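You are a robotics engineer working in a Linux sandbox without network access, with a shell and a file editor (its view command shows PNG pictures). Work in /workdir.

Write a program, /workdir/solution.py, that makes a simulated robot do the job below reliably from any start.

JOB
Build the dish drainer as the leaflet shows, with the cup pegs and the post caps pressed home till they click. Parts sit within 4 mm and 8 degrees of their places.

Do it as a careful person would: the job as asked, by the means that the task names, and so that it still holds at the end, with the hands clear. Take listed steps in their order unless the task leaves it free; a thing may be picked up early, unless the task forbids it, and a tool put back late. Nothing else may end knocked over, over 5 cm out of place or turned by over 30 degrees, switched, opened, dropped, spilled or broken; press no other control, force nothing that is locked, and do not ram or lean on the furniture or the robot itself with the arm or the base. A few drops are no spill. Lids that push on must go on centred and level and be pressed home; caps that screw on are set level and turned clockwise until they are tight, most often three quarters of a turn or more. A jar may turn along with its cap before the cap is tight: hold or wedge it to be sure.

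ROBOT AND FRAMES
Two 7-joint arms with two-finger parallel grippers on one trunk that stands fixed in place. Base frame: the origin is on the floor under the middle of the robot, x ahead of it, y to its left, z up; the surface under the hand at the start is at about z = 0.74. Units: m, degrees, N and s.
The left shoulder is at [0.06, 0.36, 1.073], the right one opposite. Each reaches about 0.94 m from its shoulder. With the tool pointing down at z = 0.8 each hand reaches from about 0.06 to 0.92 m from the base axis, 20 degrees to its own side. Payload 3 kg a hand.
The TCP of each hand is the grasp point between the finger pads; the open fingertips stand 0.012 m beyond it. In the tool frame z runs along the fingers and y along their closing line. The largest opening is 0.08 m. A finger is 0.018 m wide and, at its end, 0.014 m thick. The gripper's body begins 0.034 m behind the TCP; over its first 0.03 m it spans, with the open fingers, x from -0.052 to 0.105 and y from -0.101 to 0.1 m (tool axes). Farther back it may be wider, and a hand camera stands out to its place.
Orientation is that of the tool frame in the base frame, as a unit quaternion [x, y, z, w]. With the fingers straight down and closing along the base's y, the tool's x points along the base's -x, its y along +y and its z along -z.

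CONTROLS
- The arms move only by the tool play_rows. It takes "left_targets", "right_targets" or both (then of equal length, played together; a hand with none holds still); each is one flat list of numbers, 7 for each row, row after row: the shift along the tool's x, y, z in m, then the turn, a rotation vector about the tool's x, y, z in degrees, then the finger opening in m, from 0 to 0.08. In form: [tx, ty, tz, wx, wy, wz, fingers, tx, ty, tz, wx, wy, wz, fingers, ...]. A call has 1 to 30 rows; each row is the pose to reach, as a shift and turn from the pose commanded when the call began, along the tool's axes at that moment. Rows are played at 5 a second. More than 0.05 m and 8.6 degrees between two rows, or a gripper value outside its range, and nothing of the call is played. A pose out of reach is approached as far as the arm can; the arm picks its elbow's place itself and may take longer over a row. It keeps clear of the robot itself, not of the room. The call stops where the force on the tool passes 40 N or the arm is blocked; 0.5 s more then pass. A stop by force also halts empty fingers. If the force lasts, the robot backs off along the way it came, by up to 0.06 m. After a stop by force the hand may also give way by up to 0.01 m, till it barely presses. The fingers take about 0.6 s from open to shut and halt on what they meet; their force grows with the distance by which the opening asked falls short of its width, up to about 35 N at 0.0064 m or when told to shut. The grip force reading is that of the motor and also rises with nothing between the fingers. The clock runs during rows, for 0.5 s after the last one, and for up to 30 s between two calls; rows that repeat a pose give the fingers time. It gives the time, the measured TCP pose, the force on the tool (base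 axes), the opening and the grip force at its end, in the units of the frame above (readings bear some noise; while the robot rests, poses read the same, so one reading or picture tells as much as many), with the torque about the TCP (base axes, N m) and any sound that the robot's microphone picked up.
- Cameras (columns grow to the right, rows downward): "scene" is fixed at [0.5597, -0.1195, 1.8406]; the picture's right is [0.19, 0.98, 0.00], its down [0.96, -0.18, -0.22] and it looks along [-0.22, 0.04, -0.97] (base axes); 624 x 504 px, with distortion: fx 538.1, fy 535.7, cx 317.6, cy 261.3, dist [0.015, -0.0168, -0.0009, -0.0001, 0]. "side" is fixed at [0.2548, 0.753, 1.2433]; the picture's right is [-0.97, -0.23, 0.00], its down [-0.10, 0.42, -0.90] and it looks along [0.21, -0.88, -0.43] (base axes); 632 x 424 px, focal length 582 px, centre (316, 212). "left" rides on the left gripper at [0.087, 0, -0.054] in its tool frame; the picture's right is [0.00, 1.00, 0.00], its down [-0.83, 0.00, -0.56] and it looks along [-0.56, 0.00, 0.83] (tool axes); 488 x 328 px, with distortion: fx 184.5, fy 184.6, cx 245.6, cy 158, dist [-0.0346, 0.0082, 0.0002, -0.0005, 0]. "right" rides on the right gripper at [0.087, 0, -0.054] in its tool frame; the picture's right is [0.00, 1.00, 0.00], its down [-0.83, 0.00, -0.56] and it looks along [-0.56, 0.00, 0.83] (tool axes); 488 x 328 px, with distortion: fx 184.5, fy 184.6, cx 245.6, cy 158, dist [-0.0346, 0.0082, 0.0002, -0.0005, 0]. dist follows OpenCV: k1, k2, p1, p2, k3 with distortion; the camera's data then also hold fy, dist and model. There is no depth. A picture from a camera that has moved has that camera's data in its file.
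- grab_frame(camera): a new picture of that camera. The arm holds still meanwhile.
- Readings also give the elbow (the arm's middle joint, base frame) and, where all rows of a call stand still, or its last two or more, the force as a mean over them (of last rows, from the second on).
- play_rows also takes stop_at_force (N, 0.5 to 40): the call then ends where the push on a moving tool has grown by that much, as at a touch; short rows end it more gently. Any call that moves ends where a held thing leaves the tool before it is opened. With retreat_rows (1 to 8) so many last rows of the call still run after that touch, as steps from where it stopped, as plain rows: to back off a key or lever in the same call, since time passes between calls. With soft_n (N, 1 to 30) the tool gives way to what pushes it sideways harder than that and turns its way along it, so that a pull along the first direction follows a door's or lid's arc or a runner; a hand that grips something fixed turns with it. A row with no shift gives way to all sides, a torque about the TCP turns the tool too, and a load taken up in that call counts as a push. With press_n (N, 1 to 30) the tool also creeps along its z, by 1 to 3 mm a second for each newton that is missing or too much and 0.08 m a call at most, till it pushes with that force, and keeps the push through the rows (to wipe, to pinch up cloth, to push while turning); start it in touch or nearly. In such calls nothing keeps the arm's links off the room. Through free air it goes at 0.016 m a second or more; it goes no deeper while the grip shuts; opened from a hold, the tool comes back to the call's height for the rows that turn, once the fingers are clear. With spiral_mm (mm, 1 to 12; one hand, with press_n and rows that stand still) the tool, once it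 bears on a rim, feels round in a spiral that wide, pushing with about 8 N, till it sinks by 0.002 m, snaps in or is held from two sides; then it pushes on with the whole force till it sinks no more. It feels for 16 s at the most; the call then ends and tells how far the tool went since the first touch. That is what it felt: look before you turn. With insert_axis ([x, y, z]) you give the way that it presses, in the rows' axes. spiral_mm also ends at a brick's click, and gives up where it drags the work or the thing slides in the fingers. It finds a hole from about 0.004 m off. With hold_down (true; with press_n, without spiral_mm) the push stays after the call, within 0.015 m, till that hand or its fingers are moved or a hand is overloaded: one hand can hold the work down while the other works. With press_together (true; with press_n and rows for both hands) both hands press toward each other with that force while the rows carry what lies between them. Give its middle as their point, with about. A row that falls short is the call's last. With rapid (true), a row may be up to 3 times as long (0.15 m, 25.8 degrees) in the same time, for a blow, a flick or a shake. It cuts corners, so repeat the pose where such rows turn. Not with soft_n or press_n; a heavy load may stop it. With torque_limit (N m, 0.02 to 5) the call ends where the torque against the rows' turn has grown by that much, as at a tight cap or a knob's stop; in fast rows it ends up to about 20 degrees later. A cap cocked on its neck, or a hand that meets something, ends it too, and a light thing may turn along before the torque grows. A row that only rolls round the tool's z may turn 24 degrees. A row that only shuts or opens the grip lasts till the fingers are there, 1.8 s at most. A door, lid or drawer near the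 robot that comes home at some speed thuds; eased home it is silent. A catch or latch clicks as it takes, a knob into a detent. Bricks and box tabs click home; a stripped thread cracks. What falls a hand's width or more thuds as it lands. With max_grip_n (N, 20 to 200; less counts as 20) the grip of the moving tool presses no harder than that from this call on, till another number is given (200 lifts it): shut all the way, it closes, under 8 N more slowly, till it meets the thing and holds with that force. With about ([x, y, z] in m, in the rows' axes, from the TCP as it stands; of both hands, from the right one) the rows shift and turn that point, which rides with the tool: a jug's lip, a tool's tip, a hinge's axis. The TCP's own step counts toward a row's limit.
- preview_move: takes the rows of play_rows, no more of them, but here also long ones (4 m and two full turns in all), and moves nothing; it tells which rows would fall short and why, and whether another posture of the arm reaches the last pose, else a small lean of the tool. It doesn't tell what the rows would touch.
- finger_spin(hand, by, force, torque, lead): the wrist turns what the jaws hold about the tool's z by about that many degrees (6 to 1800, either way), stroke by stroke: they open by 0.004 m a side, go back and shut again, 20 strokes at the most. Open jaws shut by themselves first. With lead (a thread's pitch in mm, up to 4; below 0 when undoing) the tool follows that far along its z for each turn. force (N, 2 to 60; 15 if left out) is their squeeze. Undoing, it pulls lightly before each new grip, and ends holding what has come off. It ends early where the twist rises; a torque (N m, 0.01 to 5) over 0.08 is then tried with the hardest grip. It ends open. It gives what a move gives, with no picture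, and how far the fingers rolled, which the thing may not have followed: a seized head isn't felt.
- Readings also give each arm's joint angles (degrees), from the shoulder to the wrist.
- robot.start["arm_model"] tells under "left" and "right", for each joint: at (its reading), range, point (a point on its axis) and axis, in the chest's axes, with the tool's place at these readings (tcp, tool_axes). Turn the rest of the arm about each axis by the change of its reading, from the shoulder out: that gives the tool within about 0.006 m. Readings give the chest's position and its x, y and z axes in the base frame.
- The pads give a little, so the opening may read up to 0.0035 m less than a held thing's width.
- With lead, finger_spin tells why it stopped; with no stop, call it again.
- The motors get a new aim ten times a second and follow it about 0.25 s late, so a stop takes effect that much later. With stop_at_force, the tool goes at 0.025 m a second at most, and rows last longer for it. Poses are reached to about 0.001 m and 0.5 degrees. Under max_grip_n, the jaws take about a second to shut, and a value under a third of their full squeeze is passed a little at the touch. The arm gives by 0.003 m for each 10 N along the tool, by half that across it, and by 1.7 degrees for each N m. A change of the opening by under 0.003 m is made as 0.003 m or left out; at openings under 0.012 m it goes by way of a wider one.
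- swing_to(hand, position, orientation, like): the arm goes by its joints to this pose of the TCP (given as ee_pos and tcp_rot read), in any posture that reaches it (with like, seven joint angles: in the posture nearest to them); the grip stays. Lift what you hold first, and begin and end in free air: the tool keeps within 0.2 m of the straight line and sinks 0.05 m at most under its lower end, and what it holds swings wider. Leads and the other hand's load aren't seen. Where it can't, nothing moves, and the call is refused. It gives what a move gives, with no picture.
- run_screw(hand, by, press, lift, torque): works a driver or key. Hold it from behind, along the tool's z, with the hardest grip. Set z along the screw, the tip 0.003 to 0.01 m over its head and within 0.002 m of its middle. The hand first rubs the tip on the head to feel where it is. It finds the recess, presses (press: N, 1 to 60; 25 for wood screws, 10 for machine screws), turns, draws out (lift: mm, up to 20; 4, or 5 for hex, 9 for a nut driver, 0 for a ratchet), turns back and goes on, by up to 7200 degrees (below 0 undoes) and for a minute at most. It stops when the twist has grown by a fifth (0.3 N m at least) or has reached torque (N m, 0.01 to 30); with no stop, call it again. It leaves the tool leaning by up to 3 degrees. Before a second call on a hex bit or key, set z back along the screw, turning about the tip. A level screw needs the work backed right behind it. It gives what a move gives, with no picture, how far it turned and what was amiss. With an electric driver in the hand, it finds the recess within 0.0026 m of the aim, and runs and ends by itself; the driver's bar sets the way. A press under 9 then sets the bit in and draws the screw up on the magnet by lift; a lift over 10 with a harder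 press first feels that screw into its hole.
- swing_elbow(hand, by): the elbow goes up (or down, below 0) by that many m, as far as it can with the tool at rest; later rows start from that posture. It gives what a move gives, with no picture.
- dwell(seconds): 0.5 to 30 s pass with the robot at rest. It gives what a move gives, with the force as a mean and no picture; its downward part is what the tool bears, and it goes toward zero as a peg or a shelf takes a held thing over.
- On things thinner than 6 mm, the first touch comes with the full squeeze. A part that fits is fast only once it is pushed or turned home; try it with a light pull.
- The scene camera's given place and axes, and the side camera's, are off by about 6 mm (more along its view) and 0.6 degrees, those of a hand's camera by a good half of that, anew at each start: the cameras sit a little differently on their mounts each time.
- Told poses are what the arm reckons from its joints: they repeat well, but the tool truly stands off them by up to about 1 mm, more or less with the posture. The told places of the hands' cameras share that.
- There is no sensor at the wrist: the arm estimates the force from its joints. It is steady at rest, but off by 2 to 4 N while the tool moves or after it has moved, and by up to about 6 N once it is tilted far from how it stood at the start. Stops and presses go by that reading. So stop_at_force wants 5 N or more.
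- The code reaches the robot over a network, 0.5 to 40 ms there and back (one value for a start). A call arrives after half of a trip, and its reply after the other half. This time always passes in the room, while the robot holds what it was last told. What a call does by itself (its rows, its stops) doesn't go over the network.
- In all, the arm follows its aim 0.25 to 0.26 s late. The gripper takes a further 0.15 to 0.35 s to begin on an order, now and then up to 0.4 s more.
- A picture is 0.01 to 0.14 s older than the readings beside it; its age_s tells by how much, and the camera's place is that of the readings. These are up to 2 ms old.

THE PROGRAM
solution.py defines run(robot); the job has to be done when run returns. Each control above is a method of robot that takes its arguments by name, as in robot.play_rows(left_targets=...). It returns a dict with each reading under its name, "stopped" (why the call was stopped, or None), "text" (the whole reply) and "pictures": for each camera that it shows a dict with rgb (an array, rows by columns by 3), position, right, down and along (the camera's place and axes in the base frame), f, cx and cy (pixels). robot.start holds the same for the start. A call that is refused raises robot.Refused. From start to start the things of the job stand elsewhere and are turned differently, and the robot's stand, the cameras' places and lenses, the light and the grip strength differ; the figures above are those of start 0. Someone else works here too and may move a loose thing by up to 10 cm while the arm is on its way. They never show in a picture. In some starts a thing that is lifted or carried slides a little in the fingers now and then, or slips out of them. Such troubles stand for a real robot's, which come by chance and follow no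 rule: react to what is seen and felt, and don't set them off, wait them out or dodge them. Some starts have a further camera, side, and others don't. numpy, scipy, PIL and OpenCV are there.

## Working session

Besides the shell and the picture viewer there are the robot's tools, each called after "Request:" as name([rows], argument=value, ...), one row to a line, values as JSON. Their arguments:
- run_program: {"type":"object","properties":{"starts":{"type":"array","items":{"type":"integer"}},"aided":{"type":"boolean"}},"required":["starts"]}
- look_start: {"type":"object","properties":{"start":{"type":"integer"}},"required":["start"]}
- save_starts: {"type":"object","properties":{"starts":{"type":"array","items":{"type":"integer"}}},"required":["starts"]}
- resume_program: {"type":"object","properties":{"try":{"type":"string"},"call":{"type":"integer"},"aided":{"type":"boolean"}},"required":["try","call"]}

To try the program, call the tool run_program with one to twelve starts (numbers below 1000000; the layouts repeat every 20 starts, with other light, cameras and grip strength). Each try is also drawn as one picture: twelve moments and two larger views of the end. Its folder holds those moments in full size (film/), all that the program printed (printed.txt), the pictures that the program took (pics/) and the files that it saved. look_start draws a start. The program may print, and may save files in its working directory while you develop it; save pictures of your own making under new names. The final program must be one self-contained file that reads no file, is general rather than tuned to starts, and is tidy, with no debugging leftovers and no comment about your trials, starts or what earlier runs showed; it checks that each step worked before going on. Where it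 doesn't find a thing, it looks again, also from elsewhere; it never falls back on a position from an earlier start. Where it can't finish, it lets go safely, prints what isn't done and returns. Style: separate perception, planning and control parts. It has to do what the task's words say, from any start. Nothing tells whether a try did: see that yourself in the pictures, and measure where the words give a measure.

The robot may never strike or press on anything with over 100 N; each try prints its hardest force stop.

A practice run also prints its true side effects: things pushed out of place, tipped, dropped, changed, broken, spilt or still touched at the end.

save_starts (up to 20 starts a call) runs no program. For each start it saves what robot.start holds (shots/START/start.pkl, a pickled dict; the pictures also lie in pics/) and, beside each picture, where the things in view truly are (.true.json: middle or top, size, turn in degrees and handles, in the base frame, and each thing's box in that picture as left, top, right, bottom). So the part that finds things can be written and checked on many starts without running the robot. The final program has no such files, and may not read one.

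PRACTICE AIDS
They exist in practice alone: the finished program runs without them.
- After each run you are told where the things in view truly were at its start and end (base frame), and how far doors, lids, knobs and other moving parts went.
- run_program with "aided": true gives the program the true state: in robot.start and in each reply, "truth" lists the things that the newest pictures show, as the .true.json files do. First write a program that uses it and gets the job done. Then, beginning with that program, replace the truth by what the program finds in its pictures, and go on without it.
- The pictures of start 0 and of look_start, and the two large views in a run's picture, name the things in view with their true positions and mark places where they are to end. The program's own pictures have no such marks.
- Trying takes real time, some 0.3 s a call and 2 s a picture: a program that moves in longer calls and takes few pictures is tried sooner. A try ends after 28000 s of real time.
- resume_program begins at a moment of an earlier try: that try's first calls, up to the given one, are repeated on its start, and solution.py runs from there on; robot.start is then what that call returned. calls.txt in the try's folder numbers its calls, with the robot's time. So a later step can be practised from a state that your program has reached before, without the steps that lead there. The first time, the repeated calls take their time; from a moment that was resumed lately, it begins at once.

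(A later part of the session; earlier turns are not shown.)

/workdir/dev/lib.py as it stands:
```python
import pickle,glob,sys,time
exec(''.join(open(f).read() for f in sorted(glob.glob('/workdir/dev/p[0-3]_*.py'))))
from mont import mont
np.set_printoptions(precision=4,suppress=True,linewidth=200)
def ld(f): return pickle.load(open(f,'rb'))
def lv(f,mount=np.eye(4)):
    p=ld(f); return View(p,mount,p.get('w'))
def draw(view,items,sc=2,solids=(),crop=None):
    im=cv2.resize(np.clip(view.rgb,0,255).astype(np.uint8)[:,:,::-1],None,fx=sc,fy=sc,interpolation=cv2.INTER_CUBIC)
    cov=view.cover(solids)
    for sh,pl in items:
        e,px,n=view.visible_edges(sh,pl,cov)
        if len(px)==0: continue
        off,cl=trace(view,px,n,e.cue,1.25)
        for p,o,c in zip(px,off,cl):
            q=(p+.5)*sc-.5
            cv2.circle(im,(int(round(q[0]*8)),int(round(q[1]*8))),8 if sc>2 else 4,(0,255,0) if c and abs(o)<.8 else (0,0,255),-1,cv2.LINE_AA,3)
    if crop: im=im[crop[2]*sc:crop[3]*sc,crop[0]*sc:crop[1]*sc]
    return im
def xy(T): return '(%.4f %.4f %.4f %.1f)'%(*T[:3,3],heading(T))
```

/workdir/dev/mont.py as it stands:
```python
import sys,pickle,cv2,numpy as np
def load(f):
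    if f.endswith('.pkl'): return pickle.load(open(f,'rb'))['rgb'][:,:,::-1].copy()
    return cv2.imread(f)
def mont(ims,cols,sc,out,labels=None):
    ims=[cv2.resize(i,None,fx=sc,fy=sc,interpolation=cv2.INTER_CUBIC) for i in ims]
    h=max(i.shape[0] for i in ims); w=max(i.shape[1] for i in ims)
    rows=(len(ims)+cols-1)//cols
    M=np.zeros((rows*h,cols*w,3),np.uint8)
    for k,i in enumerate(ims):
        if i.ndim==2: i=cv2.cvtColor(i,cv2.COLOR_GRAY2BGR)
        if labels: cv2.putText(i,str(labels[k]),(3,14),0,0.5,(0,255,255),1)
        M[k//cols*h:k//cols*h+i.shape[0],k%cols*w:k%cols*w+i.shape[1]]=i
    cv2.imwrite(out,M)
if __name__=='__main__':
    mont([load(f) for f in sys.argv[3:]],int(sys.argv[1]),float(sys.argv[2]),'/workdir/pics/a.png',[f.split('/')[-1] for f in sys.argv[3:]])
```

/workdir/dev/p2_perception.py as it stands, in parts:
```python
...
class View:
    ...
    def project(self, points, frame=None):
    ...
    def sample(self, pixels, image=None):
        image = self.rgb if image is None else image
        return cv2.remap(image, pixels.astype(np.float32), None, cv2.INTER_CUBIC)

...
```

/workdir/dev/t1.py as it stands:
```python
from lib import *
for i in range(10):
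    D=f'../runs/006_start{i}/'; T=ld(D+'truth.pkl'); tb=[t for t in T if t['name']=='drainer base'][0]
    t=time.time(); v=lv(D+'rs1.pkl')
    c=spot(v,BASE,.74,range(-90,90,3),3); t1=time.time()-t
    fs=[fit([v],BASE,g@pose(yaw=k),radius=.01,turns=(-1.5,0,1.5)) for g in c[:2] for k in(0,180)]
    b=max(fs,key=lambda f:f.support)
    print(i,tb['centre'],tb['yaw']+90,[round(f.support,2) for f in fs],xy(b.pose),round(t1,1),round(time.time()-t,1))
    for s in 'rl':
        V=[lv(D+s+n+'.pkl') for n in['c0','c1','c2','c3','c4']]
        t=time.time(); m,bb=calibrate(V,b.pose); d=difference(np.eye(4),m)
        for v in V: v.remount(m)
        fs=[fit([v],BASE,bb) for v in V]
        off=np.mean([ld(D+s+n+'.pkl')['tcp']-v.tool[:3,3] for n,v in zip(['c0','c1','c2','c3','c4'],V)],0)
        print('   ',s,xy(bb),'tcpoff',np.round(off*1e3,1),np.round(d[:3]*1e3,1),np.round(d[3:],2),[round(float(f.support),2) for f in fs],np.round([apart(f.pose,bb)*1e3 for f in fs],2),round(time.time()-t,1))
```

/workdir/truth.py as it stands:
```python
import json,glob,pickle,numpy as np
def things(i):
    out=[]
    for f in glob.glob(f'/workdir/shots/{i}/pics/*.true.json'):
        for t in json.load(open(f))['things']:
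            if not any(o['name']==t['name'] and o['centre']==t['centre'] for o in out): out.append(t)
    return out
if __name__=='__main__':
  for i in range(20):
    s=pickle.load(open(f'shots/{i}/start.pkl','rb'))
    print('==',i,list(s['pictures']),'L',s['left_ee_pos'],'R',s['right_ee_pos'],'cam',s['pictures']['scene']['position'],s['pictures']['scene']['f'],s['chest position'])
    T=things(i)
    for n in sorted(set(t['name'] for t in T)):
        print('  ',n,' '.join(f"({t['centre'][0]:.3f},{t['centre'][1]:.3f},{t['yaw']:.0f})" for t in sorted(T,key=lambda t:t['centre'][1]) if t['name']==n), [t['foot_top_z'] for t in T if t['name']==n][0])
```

View /workdir/start0/pics/000_scene.png

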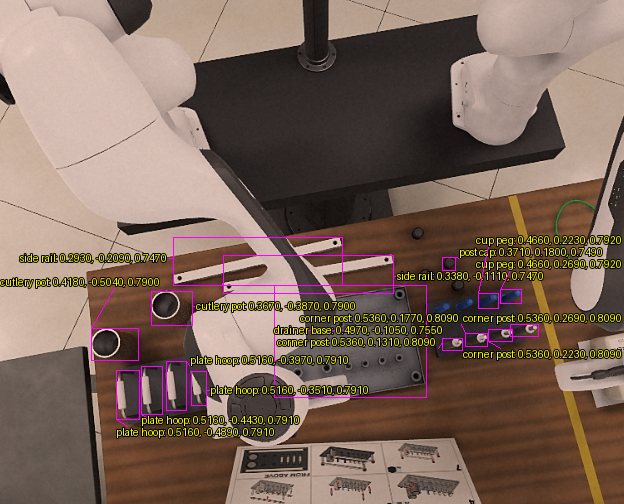

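View /workdir/start0/pics/000_side.png

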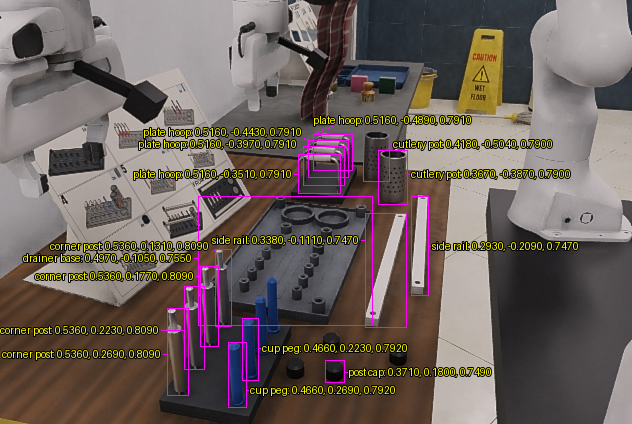

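```bash
cd /workdir/dev; ls ../runs/006_start0 ../runs/005_start0; python3 mont.py 2 1.6 ../runs/006_start0/rs0.pkl ../runs/006_start0/rs1.pkl ../runs/006_start0/ls0.pkl ../runs/006_start0/ls1.pkl; cat ../runs/005_start0/printed.txt | head -100
```

```text
../runs/005_start0:
calls.txt
cap_above.pkl
cap_after.pkl
cap_at.pkl
cap_grip.pkl
cap_held.pkl
cap_in.pkl
cap_pre.pkl
film
film.png
hoop_above.pkl
hoop_after.pkl
hoop_at.pkl
hoop_grip.pkl
hoop_held.pkl
hoop_in.pkl
hoop_pre.pkl
peg_above.pkl
peg_after.pkl
peg_at.pkl
peg_grip.pkl
peg_held.pkl
peg_in.pkl
peg_pre.pkl
pics
post2_above.pkl
post2_after.pkl
post2_at.pkl
post2_grip.pkl
post2_held.pkl
post2_in.pkl
post2_pre.pkl
post_above.pkl
post_after.pkl
post_at.pkl
post_grip.pkl
post_held.pkl
post_in.pkl
post_pre.pkl
pot_above.pkl
pot_after.pkl
pot_at.pkl
pot_grip.pkl
pot_held.pkl
pot_in.pkl
pot_pre.pkl
printed.txt
rail0_at.pkl
rail0_grip.pkl
rail0_held.pkl
rail0_pre.pkl
rail_above.pkl
rail_after.pkl
rail_at.pkl
rail_grip.pkl
rail_held.pkl
rail_in.pkl
rail_pre.pkl
solution.py

../runs/006_start0:
calls.txt
film
film.png
lc0.pkl
lc1.pkl
lc2.pkl
lc3.pkl
lc4.pkl
ls0.pkl
ls1.pkl
pics
printed.txt
rc0.pkl
rc1.pkl
rc2.pkl
rc3.pkl
rc4.pkl
rs0.pkl
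rs1.pkl
scene.pkl
solution.py
truth.pkl
{'stopped': None, 'text': 'right hand would fall short: row 1 (row 1: joint 4 at its end (1 is at the shoulder); short by 0.025 m and 0.0 degrees; another posture of the arm reaches the last pose)', 'right hand would fall short': 'row 1 (row 1: joint 4 at its end (1 is at the shoulder); short by 0.025 m and 0.0 degrees; another posture of the arm reaches the last pose)', 'pictures': {}}
right hand would fall short: row 1 (row 1: the arm is stretched; short by 0.257 m and 0.0 degrees; no clear posture reaches the last pose from here)
rail0 down [ 0.3381 -0.1113  0.7553] [0.3 0.1 0.7] w 0.0321 0.1 t 8.4 None []
 grip [ 0.3381 -0.1112  0.7553] [0.2 0.6 0.4] w 0.0185 34.6 t 9.6 None []
 lift [ 0.3385 -0.1118  0.785 ] [-0.7 -0.1 -2.1] w 0.0185 34.7 t 10.9 None []
railput [ 0.3319 -0.1111  0.7552] [-0.8  0.4  1.5] w 0.0185 35.2 t 14.7 None []
hoop down [ 0.5159 -0.3514  0.8336] [-0.3  0.2  1. ] w 0.0304 0.1 t 24.6 None []
 grip [ 0.516  -0.3515  0.8337] [-0.3  0.   1. ] w 0.0117 34.7 t 25.7 None []
 lift [ 0.516  -0.3512  0.8638] [ 1.4  0.2 -2. ] w 0.0117 35.0 t 27.0 None []
hoop above [ 0.4978 -0.0666  0.8639] [ 0.4 -0.7  0.6] w 0.0117 34.5 t 31.6 None []
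  0.8620 [ 0.4979 -0.0664  0.8618] [ 1.  -0.6  0.9] w 0.0117 34.7 t 32.5 None []
  0.8600 [ 0.4979 -0.0665  0.8604] [0.6 0.  1.3] w 0.0117 34.8 t 33.4 None []
  0.8580 [ 0.4981 -0.0666  0.8579] [0.  0.9 1. ] w 0.0117 34.8 t 34.3 None []
  0.8560 [ 0.498  -0.0664  0.8557] [0.3 0.4 1.1] w 0.0117 35.2 t 35.2 None []
  0.8540 [ 0.4982 -0.0666  0.854 ] [0.4 0.8 1.7] w 0.0117 35.3 t 36.2 None []
  0.8520 [ 0.498  -0.0669  0.8517] [0.5 0.6 1. ] w 0.0117 35.3 t 37.1 None []
  0.8500 [ 0.4981 -0.0671  0.8499] [0.4 0.  0.3] w 0.0117 34.7 t 38.0 None []
  0.8480 [ 0.4982 -0.0668  0.848 ] [0.2 0.  0.5] w 0.0117 35.0 t 38.9 None []
  0.8460 [ 0.4979 -0.0668  0.8458] [ 0.1 -0.5  0.7] w 0.0117 35.0 t 39.8 None []
  0.8440 [ 0.4979 -0.0667  0.8435] [-0.4 -0.7  1.1] w 0.0117 35.0 t 40.7 None []
  0.8420 [ 0.4984 -0.0668  0.8421] [ 0.1 -0.4  0.8] w 0.0117 35.0 t 41.6 None []
  0.8400 [ 0.498  -0.0669  0.8398] [ 0.5 -0.2  0.2] w 0.0117 34.6 t 42.5 None []
  0.8380 [ 0.4981 -0.0668  0.8397] [-0.9 -0.9  5.6] w 0.0117 35.0 t 43.4 None []
  0.8360 [ 0.4982 -0.0667  0.8397] [-1.4 -1.3  8. ] w 0.0117 35.3 t 44.4 None []
  0.8340 [ 0.4983 -0.0663  0.8397] [-2.9 -1.9 12.9] w 0.0117 35.0 t 45.3 None []
  0.8320 [ 0.4983 -0.0663  0.8397] [-3.6 -1.4 17.2] w 0.0117 35.0 t 46.2 None []
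 open [ 0.4982 -0.0664  0.8397] [0.5 0.4 0.2] w 0.0218 0.1 t 47.7 None []
pot down [ 0.3664 -0.3868  0.8251] [-0.6 -0.7  1.6] w 0.0799 0.0 t 55.6 None []
 grip [ 0.3665 -0.3869  0.825 ] [-0.4 -0.9  1.6] w 0.053 35.3 t 57.2 None []
 lift [ 0.3669 -0.3866  0.8547] [ 0.  -0.5 -1.8] w 0.053 34.8 t 58.6 None []
pot above [ 0.5284 -0.2314  0.8531] [-0.2 -0.3 -0.9] w 0.053 35.5 t 62.9 None []
  0.8510 [ 0.5283 -0.2313  0.8507] [ 0.6 -0.1 -0.3] w 0.053 34.4 t 63.9 None []
  0.8490 [ 0.5284 -0.2314  0.8485] [ 0.   0.  -0.1] w 0.053 34.9 t 64.8 None []
  0.8470 [ 0.5284 -0.2312  0.8469] [-0.2  0.2  0.9] w 0.053 35.0 t 65.7 None []
  0.8450 [ 0.5281 -0.2314  0.8445] [-0.9  0.3  1.2] w 0.053 35.1 t 66.6 None []
  0.8430 [ 0.5282 -0.2316  0.8433] [-0.7  0.1  1.9] w 0.053 35.4 t 67.5 None []
  0.8410 [ 0.5282 -0.2314  0.8411] [-0.8  0.7  1.6] w 0.053 34.3 t 68.4 None []
  0.8390 [ 0.5283 -0.2316  0.8394] [-0.4  1.4  1.3] w 0.053 34.8 t 69.3 None []
  0.8370 [ 0.5282 -0.2317  0.8375] [-0.6  1.1  1.3] w 0.053 35.1 t 70.2 None []
  0.8350 [ 0.5283 -0.232   0.8351] [-1.6  0.3  2.6] w 0.053 35.2 t 71.1 None []
  0.8330 [ 0.5283 -0.232   0.835 ] [-2.9 -0.1  7.2] w 0.053 34.3 t 72.0 None []
  0.8310 [ 0.5285 -0.2319  0.835 ] [-4.3 -0.5 12.1] w 0.053 34.5 t 72.9 None []
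  0.8290 [ 0.5287 -0.2319  0.835 ] [-5.8 -1.1 17.1] w 0.053 34.9 t 73.8 None []
 open [ 0.5286 -0.2319  0.8351] [-1.5  0.7  1.9] w 0.0651 0.0 t 75.8 None []
peg down [0.4658 0.1313 0.8284] [0.6 0.  0.5] w 0.0317 0.0 t 87.3 None []
 grip [0.4658 0.1313 0.8283] [0.7 0.1 0.5] w 0.0121 35.3 t 88.4 None []
 lift [0.4662 0.1307 0.858 ] [ 1.1 -0.1 -1.6] w 0.0121 35.4 t 89.8 None []
peg above [ 0.5343 -0.1096  0.8561] [ 1.   0.  -0.5] w 0.0121 35.1 t 94.1 None []
  0.8540 [ 0.5346 -0.1094  0.8541] [ 0.9  0.7 -0.5] w 0.0121 34.7 t 95.0 None []
  0.8520 [ 0.5354 -0.1095  0.8523] [0.7 0.9 0. ] w 0.0121 35.1 t 96.0 None []
  0.8500 [ 0.5352 -0.1096  0.8502] [ 0.7  1.5 -0.4] w 0.0121 34.8 t 96.9 None []
  0.8480 [ 0.535  -0.1097  0.8477] [0.6 1.9 0.2] w 0.0121 35.0 t 97.8 None []
  0.8460 [ 0.5351 -0.1096  0.8463] [0.9 2.3 2.2] w 0.0121 35.1 t 98.7 None []
  0.8440 [ 0.5347 -0.1098  0.8456] [0.6 2.5 3.9] w 0.0121 34.8 t 99.6 None []
  0.8420 [ 0.535  -0.1096  0.8444] [0.1 3.2 5.5] w 0.0121 34.7 t 100.5 None []
  0.8400 [ 0.5354 -0.1095  0.8415] [0.7 2.2 3.7] w 0.0121 34.8 t 101.4 None []
  0.8380 [ 0.5352 -0.1098  0.8409] [0.1 2.7 6.3] w 0.0121 35.2 t 102.3 None []
  0.8360 [ 0.5353 -0.11    0.8401] [-0.3  3.   9.5] w 0.0121 35.3 t 103.2 None []
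  0.8340 [ 0.5351 -0.11    0.8396] [ 0.1  2.9 11.2] w 0.0121 35.1 t 104.2 None []
  0.8320 [ 0.5351 -0.1101  0.8357] [0.  1.6 7.6] w 0.0121 34.8 t 105.1 None ['heard: snap']
  0.8300 [ 0.5354 -0.1102  0.8352] [-1.6  2.7 10.2] w 0.0121 35.0 t 106.0 None []
  0.8280 [ 0.5352 -0.11    0.835 ] [-1.1  1.5 13.1] w 0.0121 34.3 t 106.9 None []
  0.8260 [ 0.5355 -0.1104  0.835 ] [-1.7  2.1 16.9] w 0.0121 35.3 t 107.8 None []
  0.8240 [ 0.5356 -0.1105  0.835 ] [-2.3  2.8 20.4] w 0.0121 34.5 t 108.7 None []
  0.8220 [ 0.5356 -0.1104  0.8351] [-3.   3.5 24.1] w 0.0123 35.1 t 109.6 None []
  0.8200 [ 0.5367 -0.1111  0.835 ] [-3.2  3.9 27.7] w 0.0123 34.4 t 110.5 None []
  0.8180 [ 0.537  -0.1115  0.835 ] [-2.9  4.6 31.1] w 0.0123 35.1 t 111.4 None []
 open [ 0.5367 -0.1108  0.835 ] [ 0.5  0.3 -0.5] w 0.0304 0.0 t 113.4 None []
post down [0.5358 0.131  0.8447] [-0.5 -0.2 -0.5] w 0.0304 0.2 t 121.1 None []
 grip [0.5359 0.131  0.8448] [-0.5 -0.2 -0.4] w 0.015 34.7 t 122.2 None []
 lift [0.5356 0.1307 0.875 ] [ 1.   1.  -2.3] w 0.015 35.2 t 123.5 None []
post above [0.4181 0.0622 0.876 ] [ 1.6  2.  -1.7] w 0.015 34.6 t 127.5 None []
  0.8740 [0.4183 0.0621 0.8736] [ 1.6  1.7 -1.6] w 0.015 35.5 t 128.4 None []
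  0.8720 [0.4184 0.0621 0.8721] [ 1.1  1.9 -1.8] w 0.015 35.0 t 129.3 None []
  0.8700 [0.4183 0.0621 0.8699] [ 1.4  1.4 -1.4] w 0.015 35.2 t 130.2 None []
  0.8680 [0.4184 0.0622 0.8682] [ 0.8  1.5 -1.2] w 0.015 35.8 t 131.1 None []
  0.8660 [0.4188 0.0618 0.8663] [2.2 0.7 0. ] w 0.015 35.0 t 132.0 None []
  0.8640 [0.4188 0.0618 0.8639] [ 1.6  0.5 -0.8] w 0.015 34.5 t 132.9 None []
  0.8620 [0.4189 0.0618 0.862 ] [ 1.1  1.3 -0.8] w 0.015 35.0 t 133.9 None []
  0.8600 [0.419  0.0619 0.8596] [ 0.9  1.  -1.4] w 0.015 35.5 t 134.8 None []
  0.8580 [0.4191 0.0617 0.8579] [ 0.7  0.8 -1.4] w 0.015 34.7 t 135.7 None []
  0.8560 [0.419  0.0617 0.8557] [ 0.5  0.9 -1. ] w 0.015 35.4 t 136.6 None []
  0.8540 [0.419  0.0615 0.8537] [ 0.9  1.3 -1. ] w 0.015 34.9 t 137.5 None []
  0.8520 [0.4192 0.0615 0.8518] [ 0.5  1.5 -0.6] w 0.015 35.5 t 138.4 None []
  0.8500 [0.4191 0.0615 0.8512] [0.  2.1 3.9] w 0.015 34.9 t 139.3 None []
  0.8480 [0.4189 0.0615 0.8512] [0.4 2.3 6.5] w 0.015 34.4 t 140.2 None []
  0.8460 [0.419  0.0617 0.8512] [-0.3  1.5 11.8] w 0.015 35.5 t 141.2 None []
  0.8440 [0.4194 0.0614 0.8512] [-1.4  2.4 16.8] w 0.015 35.0 t 142.1 None []
 open [0.4194 0.0614 0.8512] [ 0.5  1.2 -0.4] w 0.0299 0.1 t 143.6 None []
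post2 down [0.5361 0.1762 0.8453] [ 0.4  1.2 -1.1] w 0.033 0.1 t 150.9 None []
 grip [0.5362 0.1762 0.8453] [ 0.5  1.  -1. ] w 0.015 34.7 t 152.0 None []
 lift [0.5358 0.1768 0.8751] [ 1.2  0.5 -1. ] w 0.015 35.4 t 153.4 None []
post2 above [ 0.4112 -0.2676  0.876 ] [ 1.4  1.6 -2.4] w 0.015 35.5 t 158.7 None []
  0.8740 [ 0.4112 -0.2676  0.8745] [ 1.5  1.5 -1.9] w 0.015 35.3 t 159.6 None []
  0.8720 [ 0.411  -0.2678  0.8718] [ 1.6  1.3 -1.9] w 0.015 34.9 t 160.6 None []
  0.8700 [ 0.4109 -0.2678  0.8697] [ 0.7  1.2 -1.4] w 0.015 35.0 t 161.5 None []
  0.8680 [ 0.4112 -0.2679  0.8684] [ 0.9  1.1 -0.6] w 0.015 34.8 t 162.4 None []
  0.8660 [ 0.4112 -0.2681  0.866 ] [ 1.2  0.  -0.4] w 0.015 34.8 t 163.3 None []
  0.8640 [ 0.4112 -0.2683  0.8639] [ 0.6 -0.2  0.2] w 0.015 35.0 t 164.2 None []
  0.8620 [ 0.4114 -0.2682  0.8616] [0.6 0.  0.5] w 0.015 34.7 t 165.1 None []
```

View /workdir/pics/a.png

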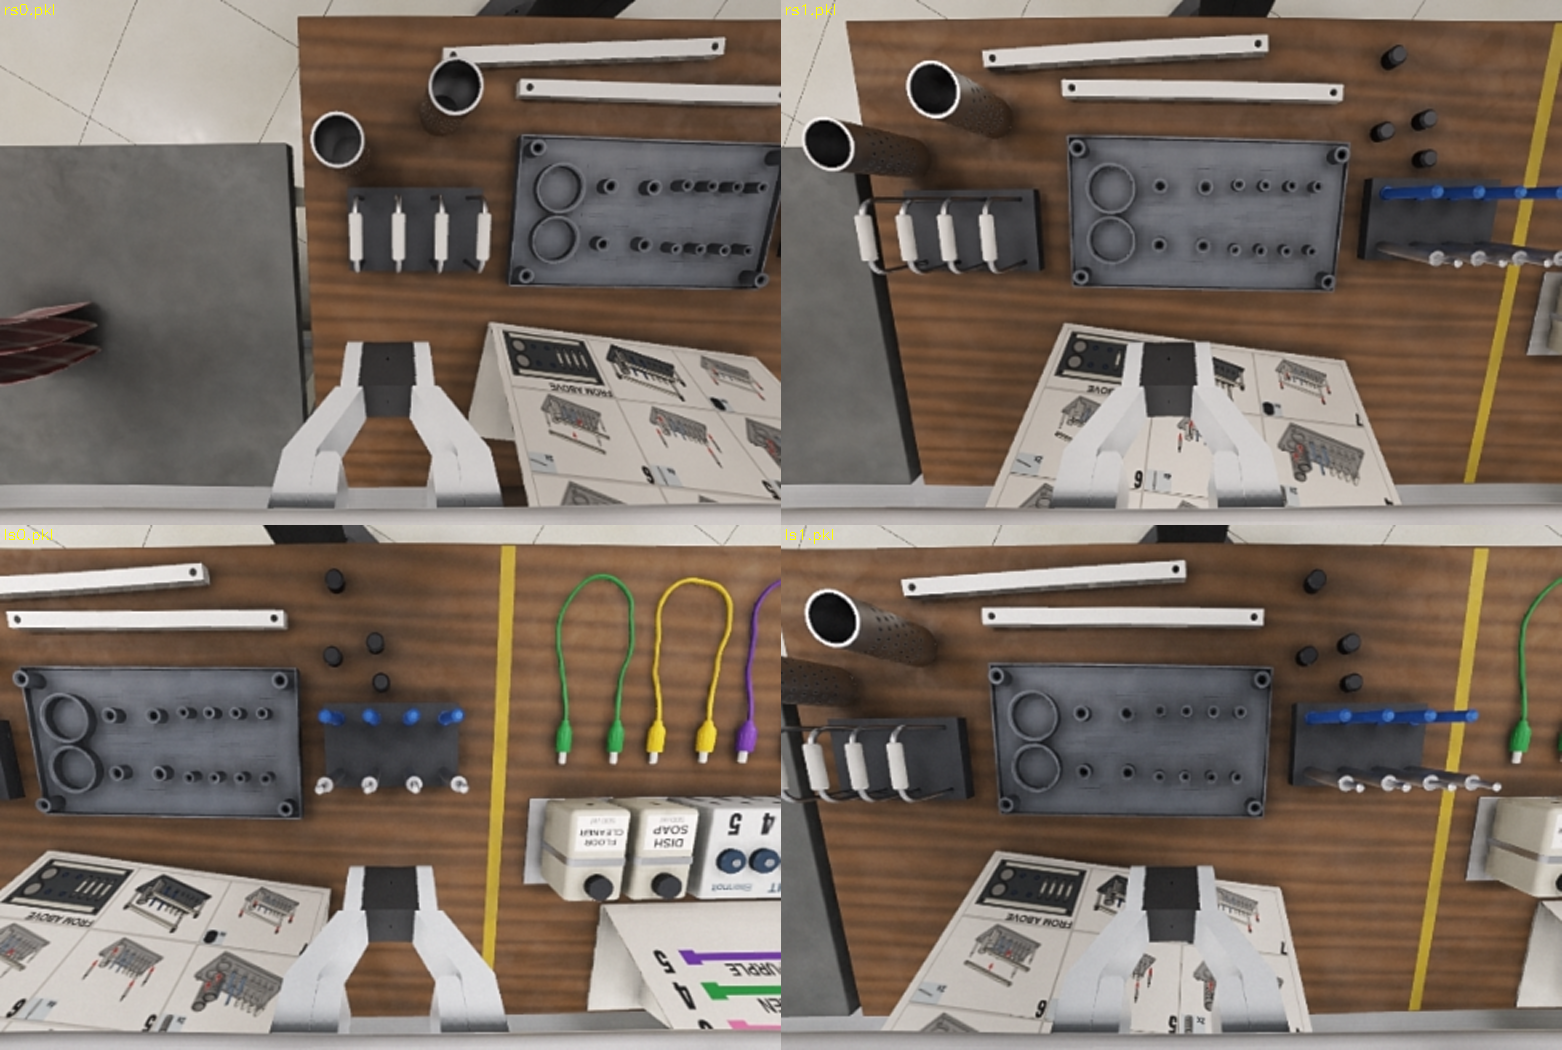

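```bash
cd /workdir; python3 truth.py | tail -80 | grep -v "corner post\|cup peg\|plate hoop" | cut -c1-150; cd dev; python3 - <<'E'
from lib import *
import cv2
ims=[]
for i in range(10):
    v=lv(f'../runs/006_start{i}/scene.pkl'); 
    xs,ys=np.arange(.2,.9,.002),np.arange(-.75,.55,.002)
    g=np.stack(np.broadcast_arrays(xs[:,None],ys,.75),-1)
    v.opening=None
    ims.append(np.clip(v.sample(v.project(g)),0,255).astype(np.uint8)[:,:,::-1].copy())
mont(ims,3,1,'../pics/a.png',list(range(10)))
E
```

```text
== 10 ['scene', 'right', 'left', 'side'] L [0.6076, 0.2508, 1.0654] R [0.4882, -0.2417, 1.0092] cam [-0.0702 -0.2934  2.1228] 692.5 [-0.0002, -0.0001,
   cutlery pot (0.363,-0.568,151) (0.393,-0.445,-44) [0.74, 0.84]
   drainer base (0.551,-0.160,-86) [0.74, 0.77]
   post cap (0.317,-0.097,142) [0.74, 0.758]
   side rail (0.365,-0.169,-90) (0.403,-0.160,-90) [0.74, 0.754]
== 11 ['scene', 'right', 'left', 'side'] L [0.5733, 0.1931, 1.0136] R [0.5116, -0.3009, 1.0438] cam [ 0.0747 -0.1873  2.1855] 692.5 [-0.0001, -0.0001,
   cutlery pot (0.354,-0.598,170) (0.426,-0.461,171) [0.74, 0.84]
   drainer base (0.537,-0.199,-89) [0.74, 0.77]
   post cap (0.420,0.028,-106) [0.74, 0.758]
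   side rail (0.399,-0.228,-89) (0.354,-0.197,-90) [0.74, 0.754]
== 12 ['scene', 'right', 'left', 'side'] L [0.5631, 0.2477, 1.0781] R [0.6474, -0.2126, 1.069] cam [0.1633 0.0338 1.808 ] 473.5 [0.0001, 0.0, 1.073]
   cutlery pot (0.347,-0.542,-2) (0.322,-0.437,-18) [0.74, 0.84]
   drainer base (0.508,-0.158,-95) [0.74, 0.77]
   post cap (0.578,0.086,-18) [0.74, 0.758]
   side rail (0.354,-0.202,-91) (0.290,-0.153,-89) [0.74, 0.754]
== 13 ['scene', 'right', 'left', 'side'] L [0.51, 0.3791, 1.0767] R [0.601, -0.1596, 1.0168] cam [0.0839 0.0528 1.8633] 566.7 [-0.0002, -0.0001, 1.072
   cutlery pot (0.308,-0.425,-136) (0.397,-0.406,-74) [0.74, 0.84]
   drainer base (0.479,-0.129,-91) [0.74, 0.77]
   post cap (0.552,0.345,115) [0.74, 0.758]
   side rail (0.346,-0.129,-89) (0.284,-0.087,-90) [0.74, 0.754]
== 14 ['scene', 'right', 'left', 'side'] L [0.5929, 0.1305, 1.0722] R [0.4608, -0.3426, 0.9786] cam [ 0.0297 -0.3038  2.1976] 660.9 [0.0001, 0.0001, 1
   cutlery pot (0.318,-0.597,-79) (0.358,-0.518,-96) [0.74, 0.84]
   drainer base (0.488,-0.271,-90) [0.74, 0.77]
   post cap (0.394,-0.016,43) [0.74, 0.758]
   side rail (0.352,-0.293,-91) (0.287,-0.223,-91) [0.74, 0.754]
== 15 ['scene', 'right', 'left', 'side'] L [0.6301, 0.2468, 1.019] R [0.537, -0.2059, 0.9919] cam [ 0.4502 -0.0578  2.2005] 684.0 [0.0001, 0.0001, 1.0
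   cutlery pot (0.386,-0.542,146) (0.385,-0.446,-57) [0.74, 0.84]
   drainer base (0.506,-0.190,-93) [0.74, 0.77]
   post cap (0.315,0.100,25) [0.74, 0.758]
   side rail (0.287,-0.223,-85) (0.348,-0.210,-87) [0.74, 0.754]
== 16 ['scene', 'right', 'left', 'side'] L [0.468, 0.2136, 0.9921] R [0.5071, -0.1835, 1.0647] cam [0.6726 0.0056 1.7839] 616.7 [0.0001, -0.0002, 1.07
   cutlery pot (0.350,-0.576,-21) (0.339,-0.421,-54) [0.74, 0.84]
   drainer base (0.509,-0.175,-91) [0.74, 0.77]
   post cap (0.344,0.157,43) [0.74, 0.758]
   side rail (0.296,-0.178,-91) (0.357,-0.155,-87) [0.74, 0.754]
== 17 ['scene', 'right', 'left', 'side'] L [0.5054, 0.245, 1.0234] R [0.5127, -0.2711, 1.0166] cam [ 0.0303 -0.0691  1.7493] 599.1 [-0.0002, -0.0, 1.0
   cutlery pot (0.327,-0.497,52) (0.297,-0.395,91) [0.74, 0.84]
   drainer base (0.509,-0.161,-93) [0.74, 0.77]
   post cap (0.365,0.136,32) [0.74, 0.758]
   side rail (0.359,-0.238,91) (0.292,-0.126,-87) [0.74, 0.754]
== 18 ['scene', 'right', 'left', 'side'] L [0.5132, 0.3349, 1.0479] R [0.5001, -0.1315, 1.0682] cam [ 0.2641 -0.2421  1.7719] 489.0 [-0.0, 0.0001, 1.0
   cutlery pot (0.440,-0.421,116) (0.404,-0.297,27) [0.74, 0.84]
   drainer base (0.611,-0.055,-90) [0.74, 0.77]
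   post cap (0.748,0.237,-161) [0.74, 0.758]
   side rail (0.386,-0.065,-92) (0.469,-0.012,-94) [0.74, 0.754]
== 19 ['scene', 'right', 'left', 'side'] L [0.6882, 0.1199, 1.0384] R [0.4461, -0.2967, 1.0418] cam [0.1036 0.048  2.1301] 692.5 [0.0, 0.0, 1.0731]
   cutlery pot (0.344,-0.598,-100) (0.699,-0.547,-134) [0.74, 0.84]
   drainer base (0.498,-0.243,-95) [0.74, 0.77]
   post cap (0.356,0.177,-134) [0.74, 0.758]
   side rail (0.352,-0.273,-90) (0.302,-0.155,93) [0.74, 0.754]
```

View /workdir/pics/a.png

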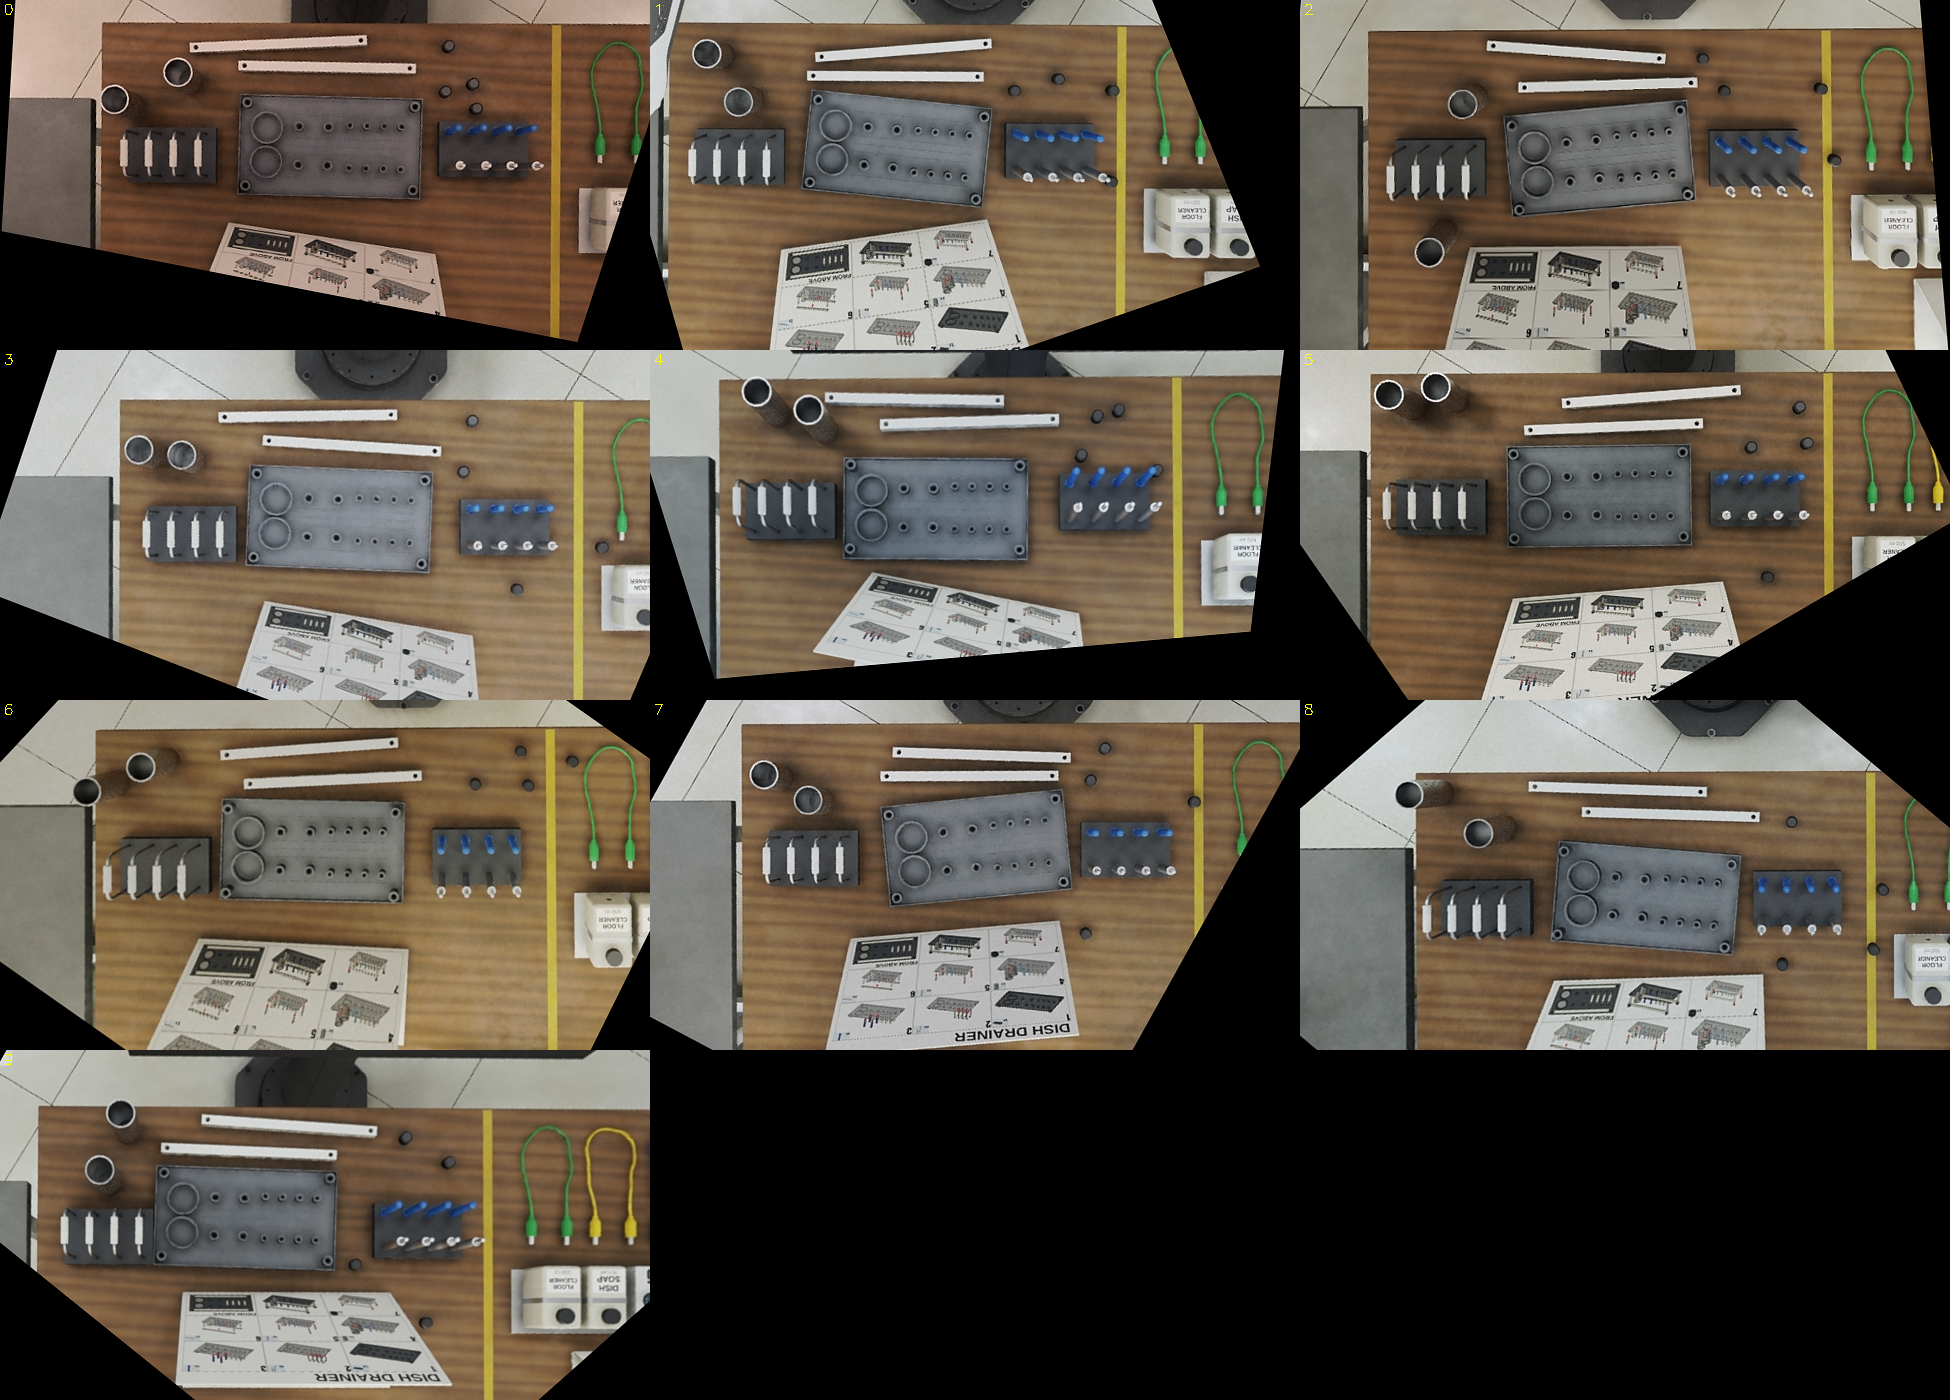

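```bash
cd /workdir/dev; python3 t1.py 2>&1 | cut -c1-220; python3 mont.py 3 1.3 ../runs/006_start4/rs1.pkl ../runs/006_start4/rc0.pkl ../runs/006_start4/rc1.pkl ../runs/006_start4/rc2.pkl ../runs/006_start4/rc3.pkl ../runs/006_start4/rc4.pkl
```

```text
0 [0.497, -0.105, 0.755] -1.0 [np.float64(0.78), np.float64(0.26), np.float64(0.28), np.float64(0.16)] (0.4924 -0.1082 0.7400 -1.2) 2.6 2.8
    r (0.4959 -0.1048 0.7394 -1.3) tcpoff [ 1.6 -0.   0.6] [ 2.  -0.2  1.2] [-0.43  0.16  0.1 ] [0.84, 0.92, 0.92, 0.93, 0.89] [0.12 0.17 0.02 0.04 0.13] 0.6
    l (0.4974 -0.1056 0.7413 -1.3) tcpoff [-0.1  0.4 -0.2] [1.2 1.4 1.2] [ 0.02 -0.03  0.12] [0.84, 0.92, 0.93, 0.9, 0.89] [0.36 0.38 0.12 0.13 0.32] 0.5
1 [0.498, -0.256, 0.755] -6.0 [np.float64(0.48), np.float64(0.18), np.float64(0.12), np.float64(0.14)] (0.4956 -0.2550 0.7400 -5.4) 2.3 2.4
    r (0.4971 -0.2548 0.7403 -5.2) tcpoff [ 1.1 -1.   0.8] [-1.1  3.   4.4] [ 0.48  0.06 -0.41] [0.57, 0.64, 0.59, 0.69, 0.77] [0.21 0.28 0.07 0.01 0.21] 0.6
    l (0.4985 -0.2560 0.7411 -5.3) tcpoff [ 0.2  0.4 -0.3] [2.6 1.  6.3] [ 0.38  0.17 -0.25] [0.73, 0.81, 0.76, 0.81, 0.88] [0.19 0.22 0.05 0.07 0.1 ] 0.5
2 [0.5, -0.155, 0.755] 5.0 [np.float64(0.62), np.float64(0.23), np.float64(0.29), np.float64(0.19)] (0.5037 -0.1591 0.7400 4.6) 2.7 2.9
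    r (0.4993 -0.1564 0.7396 4.8) tcpoff [0.6 1.1 0.7] [ 1.4 -2.7 -6.1] [ 0.17  0.29 -0.23] [0.79, 0.87, 0.84, 0.86, 0.84] [0.01 0.12 0.01 0.1  0.16] 0.6
    l (0.5000 -0.1556 0.7407 4.8) tcpoff [-0.2  0.1 -0.1] [-3.5  3.4 -0. ] [0.06 0.47 0.24] [0.79, 0.84, 0.83, 0.81, 0.84] [0.05 0.06 0.05 0.12 0.19] 0.5
3 [0.535, -0.078, 0.755] -2.0 [np.float64(0.67), np.float64(0.22), np.float64(0.25), np.float64(0.18)] (0.5316 -0.0800 0.7400 -2.0) 2.6 2.8
    r (0.5347 -0.0792 0.7394 -2.2) tcpoff [-0.   0.8  0.6] [-0.2  0.9 -2.3] [-0.31  0.08  0.16] [0.73, 0.86, 0.82, 0.83, 0.86] [0.03 0.16 0.07 0.02 0.13] 0.6
    l (0.5362 -0.0772 0.7405 -2.1) tcpoff [-0.3 -0.1 -0.1] [-0.5 -2.2 -1.2] [ 0.39  0.04 -0.2 ] [0.75, 0.85, 0.89, 0.79, 0.87] [0.13 0.09 0.08 0.08 0.21] 0.7
4 [0.514, -0.183, 0.755] -1.0 [np.float64(0.44), np.float64(0.24), np.float64(0.43), np.float64(0.24)] (0.5150 -0.1825 0.7400 -0.8) 2.5 2.7
    r (0.5142 -0.1835 0.7395 1.8) tcpoff [-0.9 -0.2  0.5] [-10.4   5.3   4.3] [ 1.26  2.27 -1.9 ] [0.49, 0.38, 0.51, 0.56, 0.24] [2.31 1.65 1.26 0.37 0.67] 0.5
    l (0.5143 -0.1829 0.7393 -0.7) tcpoff [ 0.1 -0.3 -0.2] [ 2.2  2.2 -2.6] [ 0.18 -0.22 -0.05] [0.74, 0.87, 0.85, 0.8, 0.87] [0.32 0.08 0.12 0.04 0.19] 0.5
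5 [0.495, -0.157, 0.755] 1.0 [np.float64(0.9), np.float64(0.25), np.float64(0.37), np.float64(0.21)] (0.4947 -0.1540 0.7400 0.9) 2.1 2.2
    r (0.4942 -0.1562 0.7401 0.7) tcpoff [ 0.8 -0.8  0.5] [-2.1 -0.1  0.7] [ 0.07 -0.07  0.19] [0.87, 0.92, 0.93, 0.94, 0.89] [0.07 0.05 0.07 0.16 0.09] 0.6
    l (0.4949 -0.1574 0.7407 0.8) tcpoff [ 0.2  0.4 -0.3] [ 2.6  0.1 -1. ] [-0.08  0.01  0.25] [0.77, 0.9, 0.87, 0.81, 0.86] [0.18 0.07 0.12 0.12 0.17] 0.6
6 [0.487, -0.127, 0.755] -2.0 [np.float64(0.55), np.float64(0.22), np.float64(0.26), np.float64(0.2)] (0.4853 -0.1277 0.7400 -1.8) 2.7 2.9
    r (0.4886 -0.1279 0.7401 -1.8) tcpoff [-1.   1.   0.6] [-0.2  4.1  5.4] [ 0.21 -0.15  0.16] [0.65, 0.79, 0.75, 0.77, 0.76] [0.19 0.69 0.5  0.42 0.64] 0.6
    l (0.4876 -0.1261 0.7402 -1.6) tcpoff [-0.1 -0.5 -0.2] [-0.3  0.2  0.4] [ 0.04 -0.1   0.26] [0.85, 0.9, 0.86, 0.85, 0.85] [0.14 0.49 0.3  0.27 0.14] 0.6
7 [0.497, -0.096, 0.755] 5.0 [np.float64(0.5), np.float64(0.18), np.float64(0.2), np.float64(0.15)] (0.4940 -0.0989 0.7400 5.3) 2.8 3.0
    r (0.4978 -0.0965 0.7407 5.6) tcpoff [-1.2  0.2  0.6] [2.6 3.7 1.3] [ 0.13  0.03 -0.6 ] [0.6, 0.67, 0.63, 0.69, 0.76] [0.11 0.18 0.15 0.25 0.14] 0.5
    l (0.4967 -0.0952 0.7405 5.7) tcpoff [ 0.1 -0.6 -0.2] [3.1 2.9 1.5] [ 0.14 -0.05 -0.15] [0.8, 0.87, 0.85, 0.81, 0.85] [0.35 0.2  0.1  0.26 0.18] 0.6
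8 [0.598, -0.052, 0.755] -5.0 [np.float64(0.69), np.float64(0.23), np.float64(0.28), np.float64(0.17)] (0.5976 -0.0538 0.7400 -5.0) 2.6 2.9
    r (0.5989 -0.0515 0.7393 -5.0) tcpoff [-1.2 -0.8  0.6] [1.7 0.5 2.2] [-0.09  0.   -0.1 ] [0.82, 0.87, 0.84, 0.88, 0.88] [0.26 0.23 0.1  0.21 0.17] 0.7
    l (0.5978 -0.0522 0.7409 -5.3) tcpoff [ 0.6 -0.2 -0.4] [ 3.2 -0.7  2.4] [ 0.11 -0.03  0.25] [0.78, 0.87, 0.9, 0.85, 0.84] [0.16 0.54 0.14 0.32 0.59] 0.8
9 [0.527, -0.247, 0.755] -2.0 [np.float64(0.56), np.float64(0.22), np.float64(0.19), np.float64(0.18)] (0.5279 -0.2446 0.7400 -1.7) 2.6 2.8
    r (0.5255 -0.2474 0.7383 -1.5) tcpoff [0.9 1.2 0.7] [ 0.7 -2.  -6.2] [ 0.12 -0.01 -0.15] [0.85, 0.93, 0.92, 0.94, 0.83] [0.08 0.2  0.14 0.5  0.22] 0.6
    l (0.5269 -0.2472 0.7408 -1.6) tcpoff [-0.4  0.3 -0.2] [ 3.1  2.2 -0.3] [-0.    0.41  0.11] [0.68, 0.71, 0.69, 0.63, 0.81] [0.06 0.15 0.16 0.23 0.34] 0.5
```

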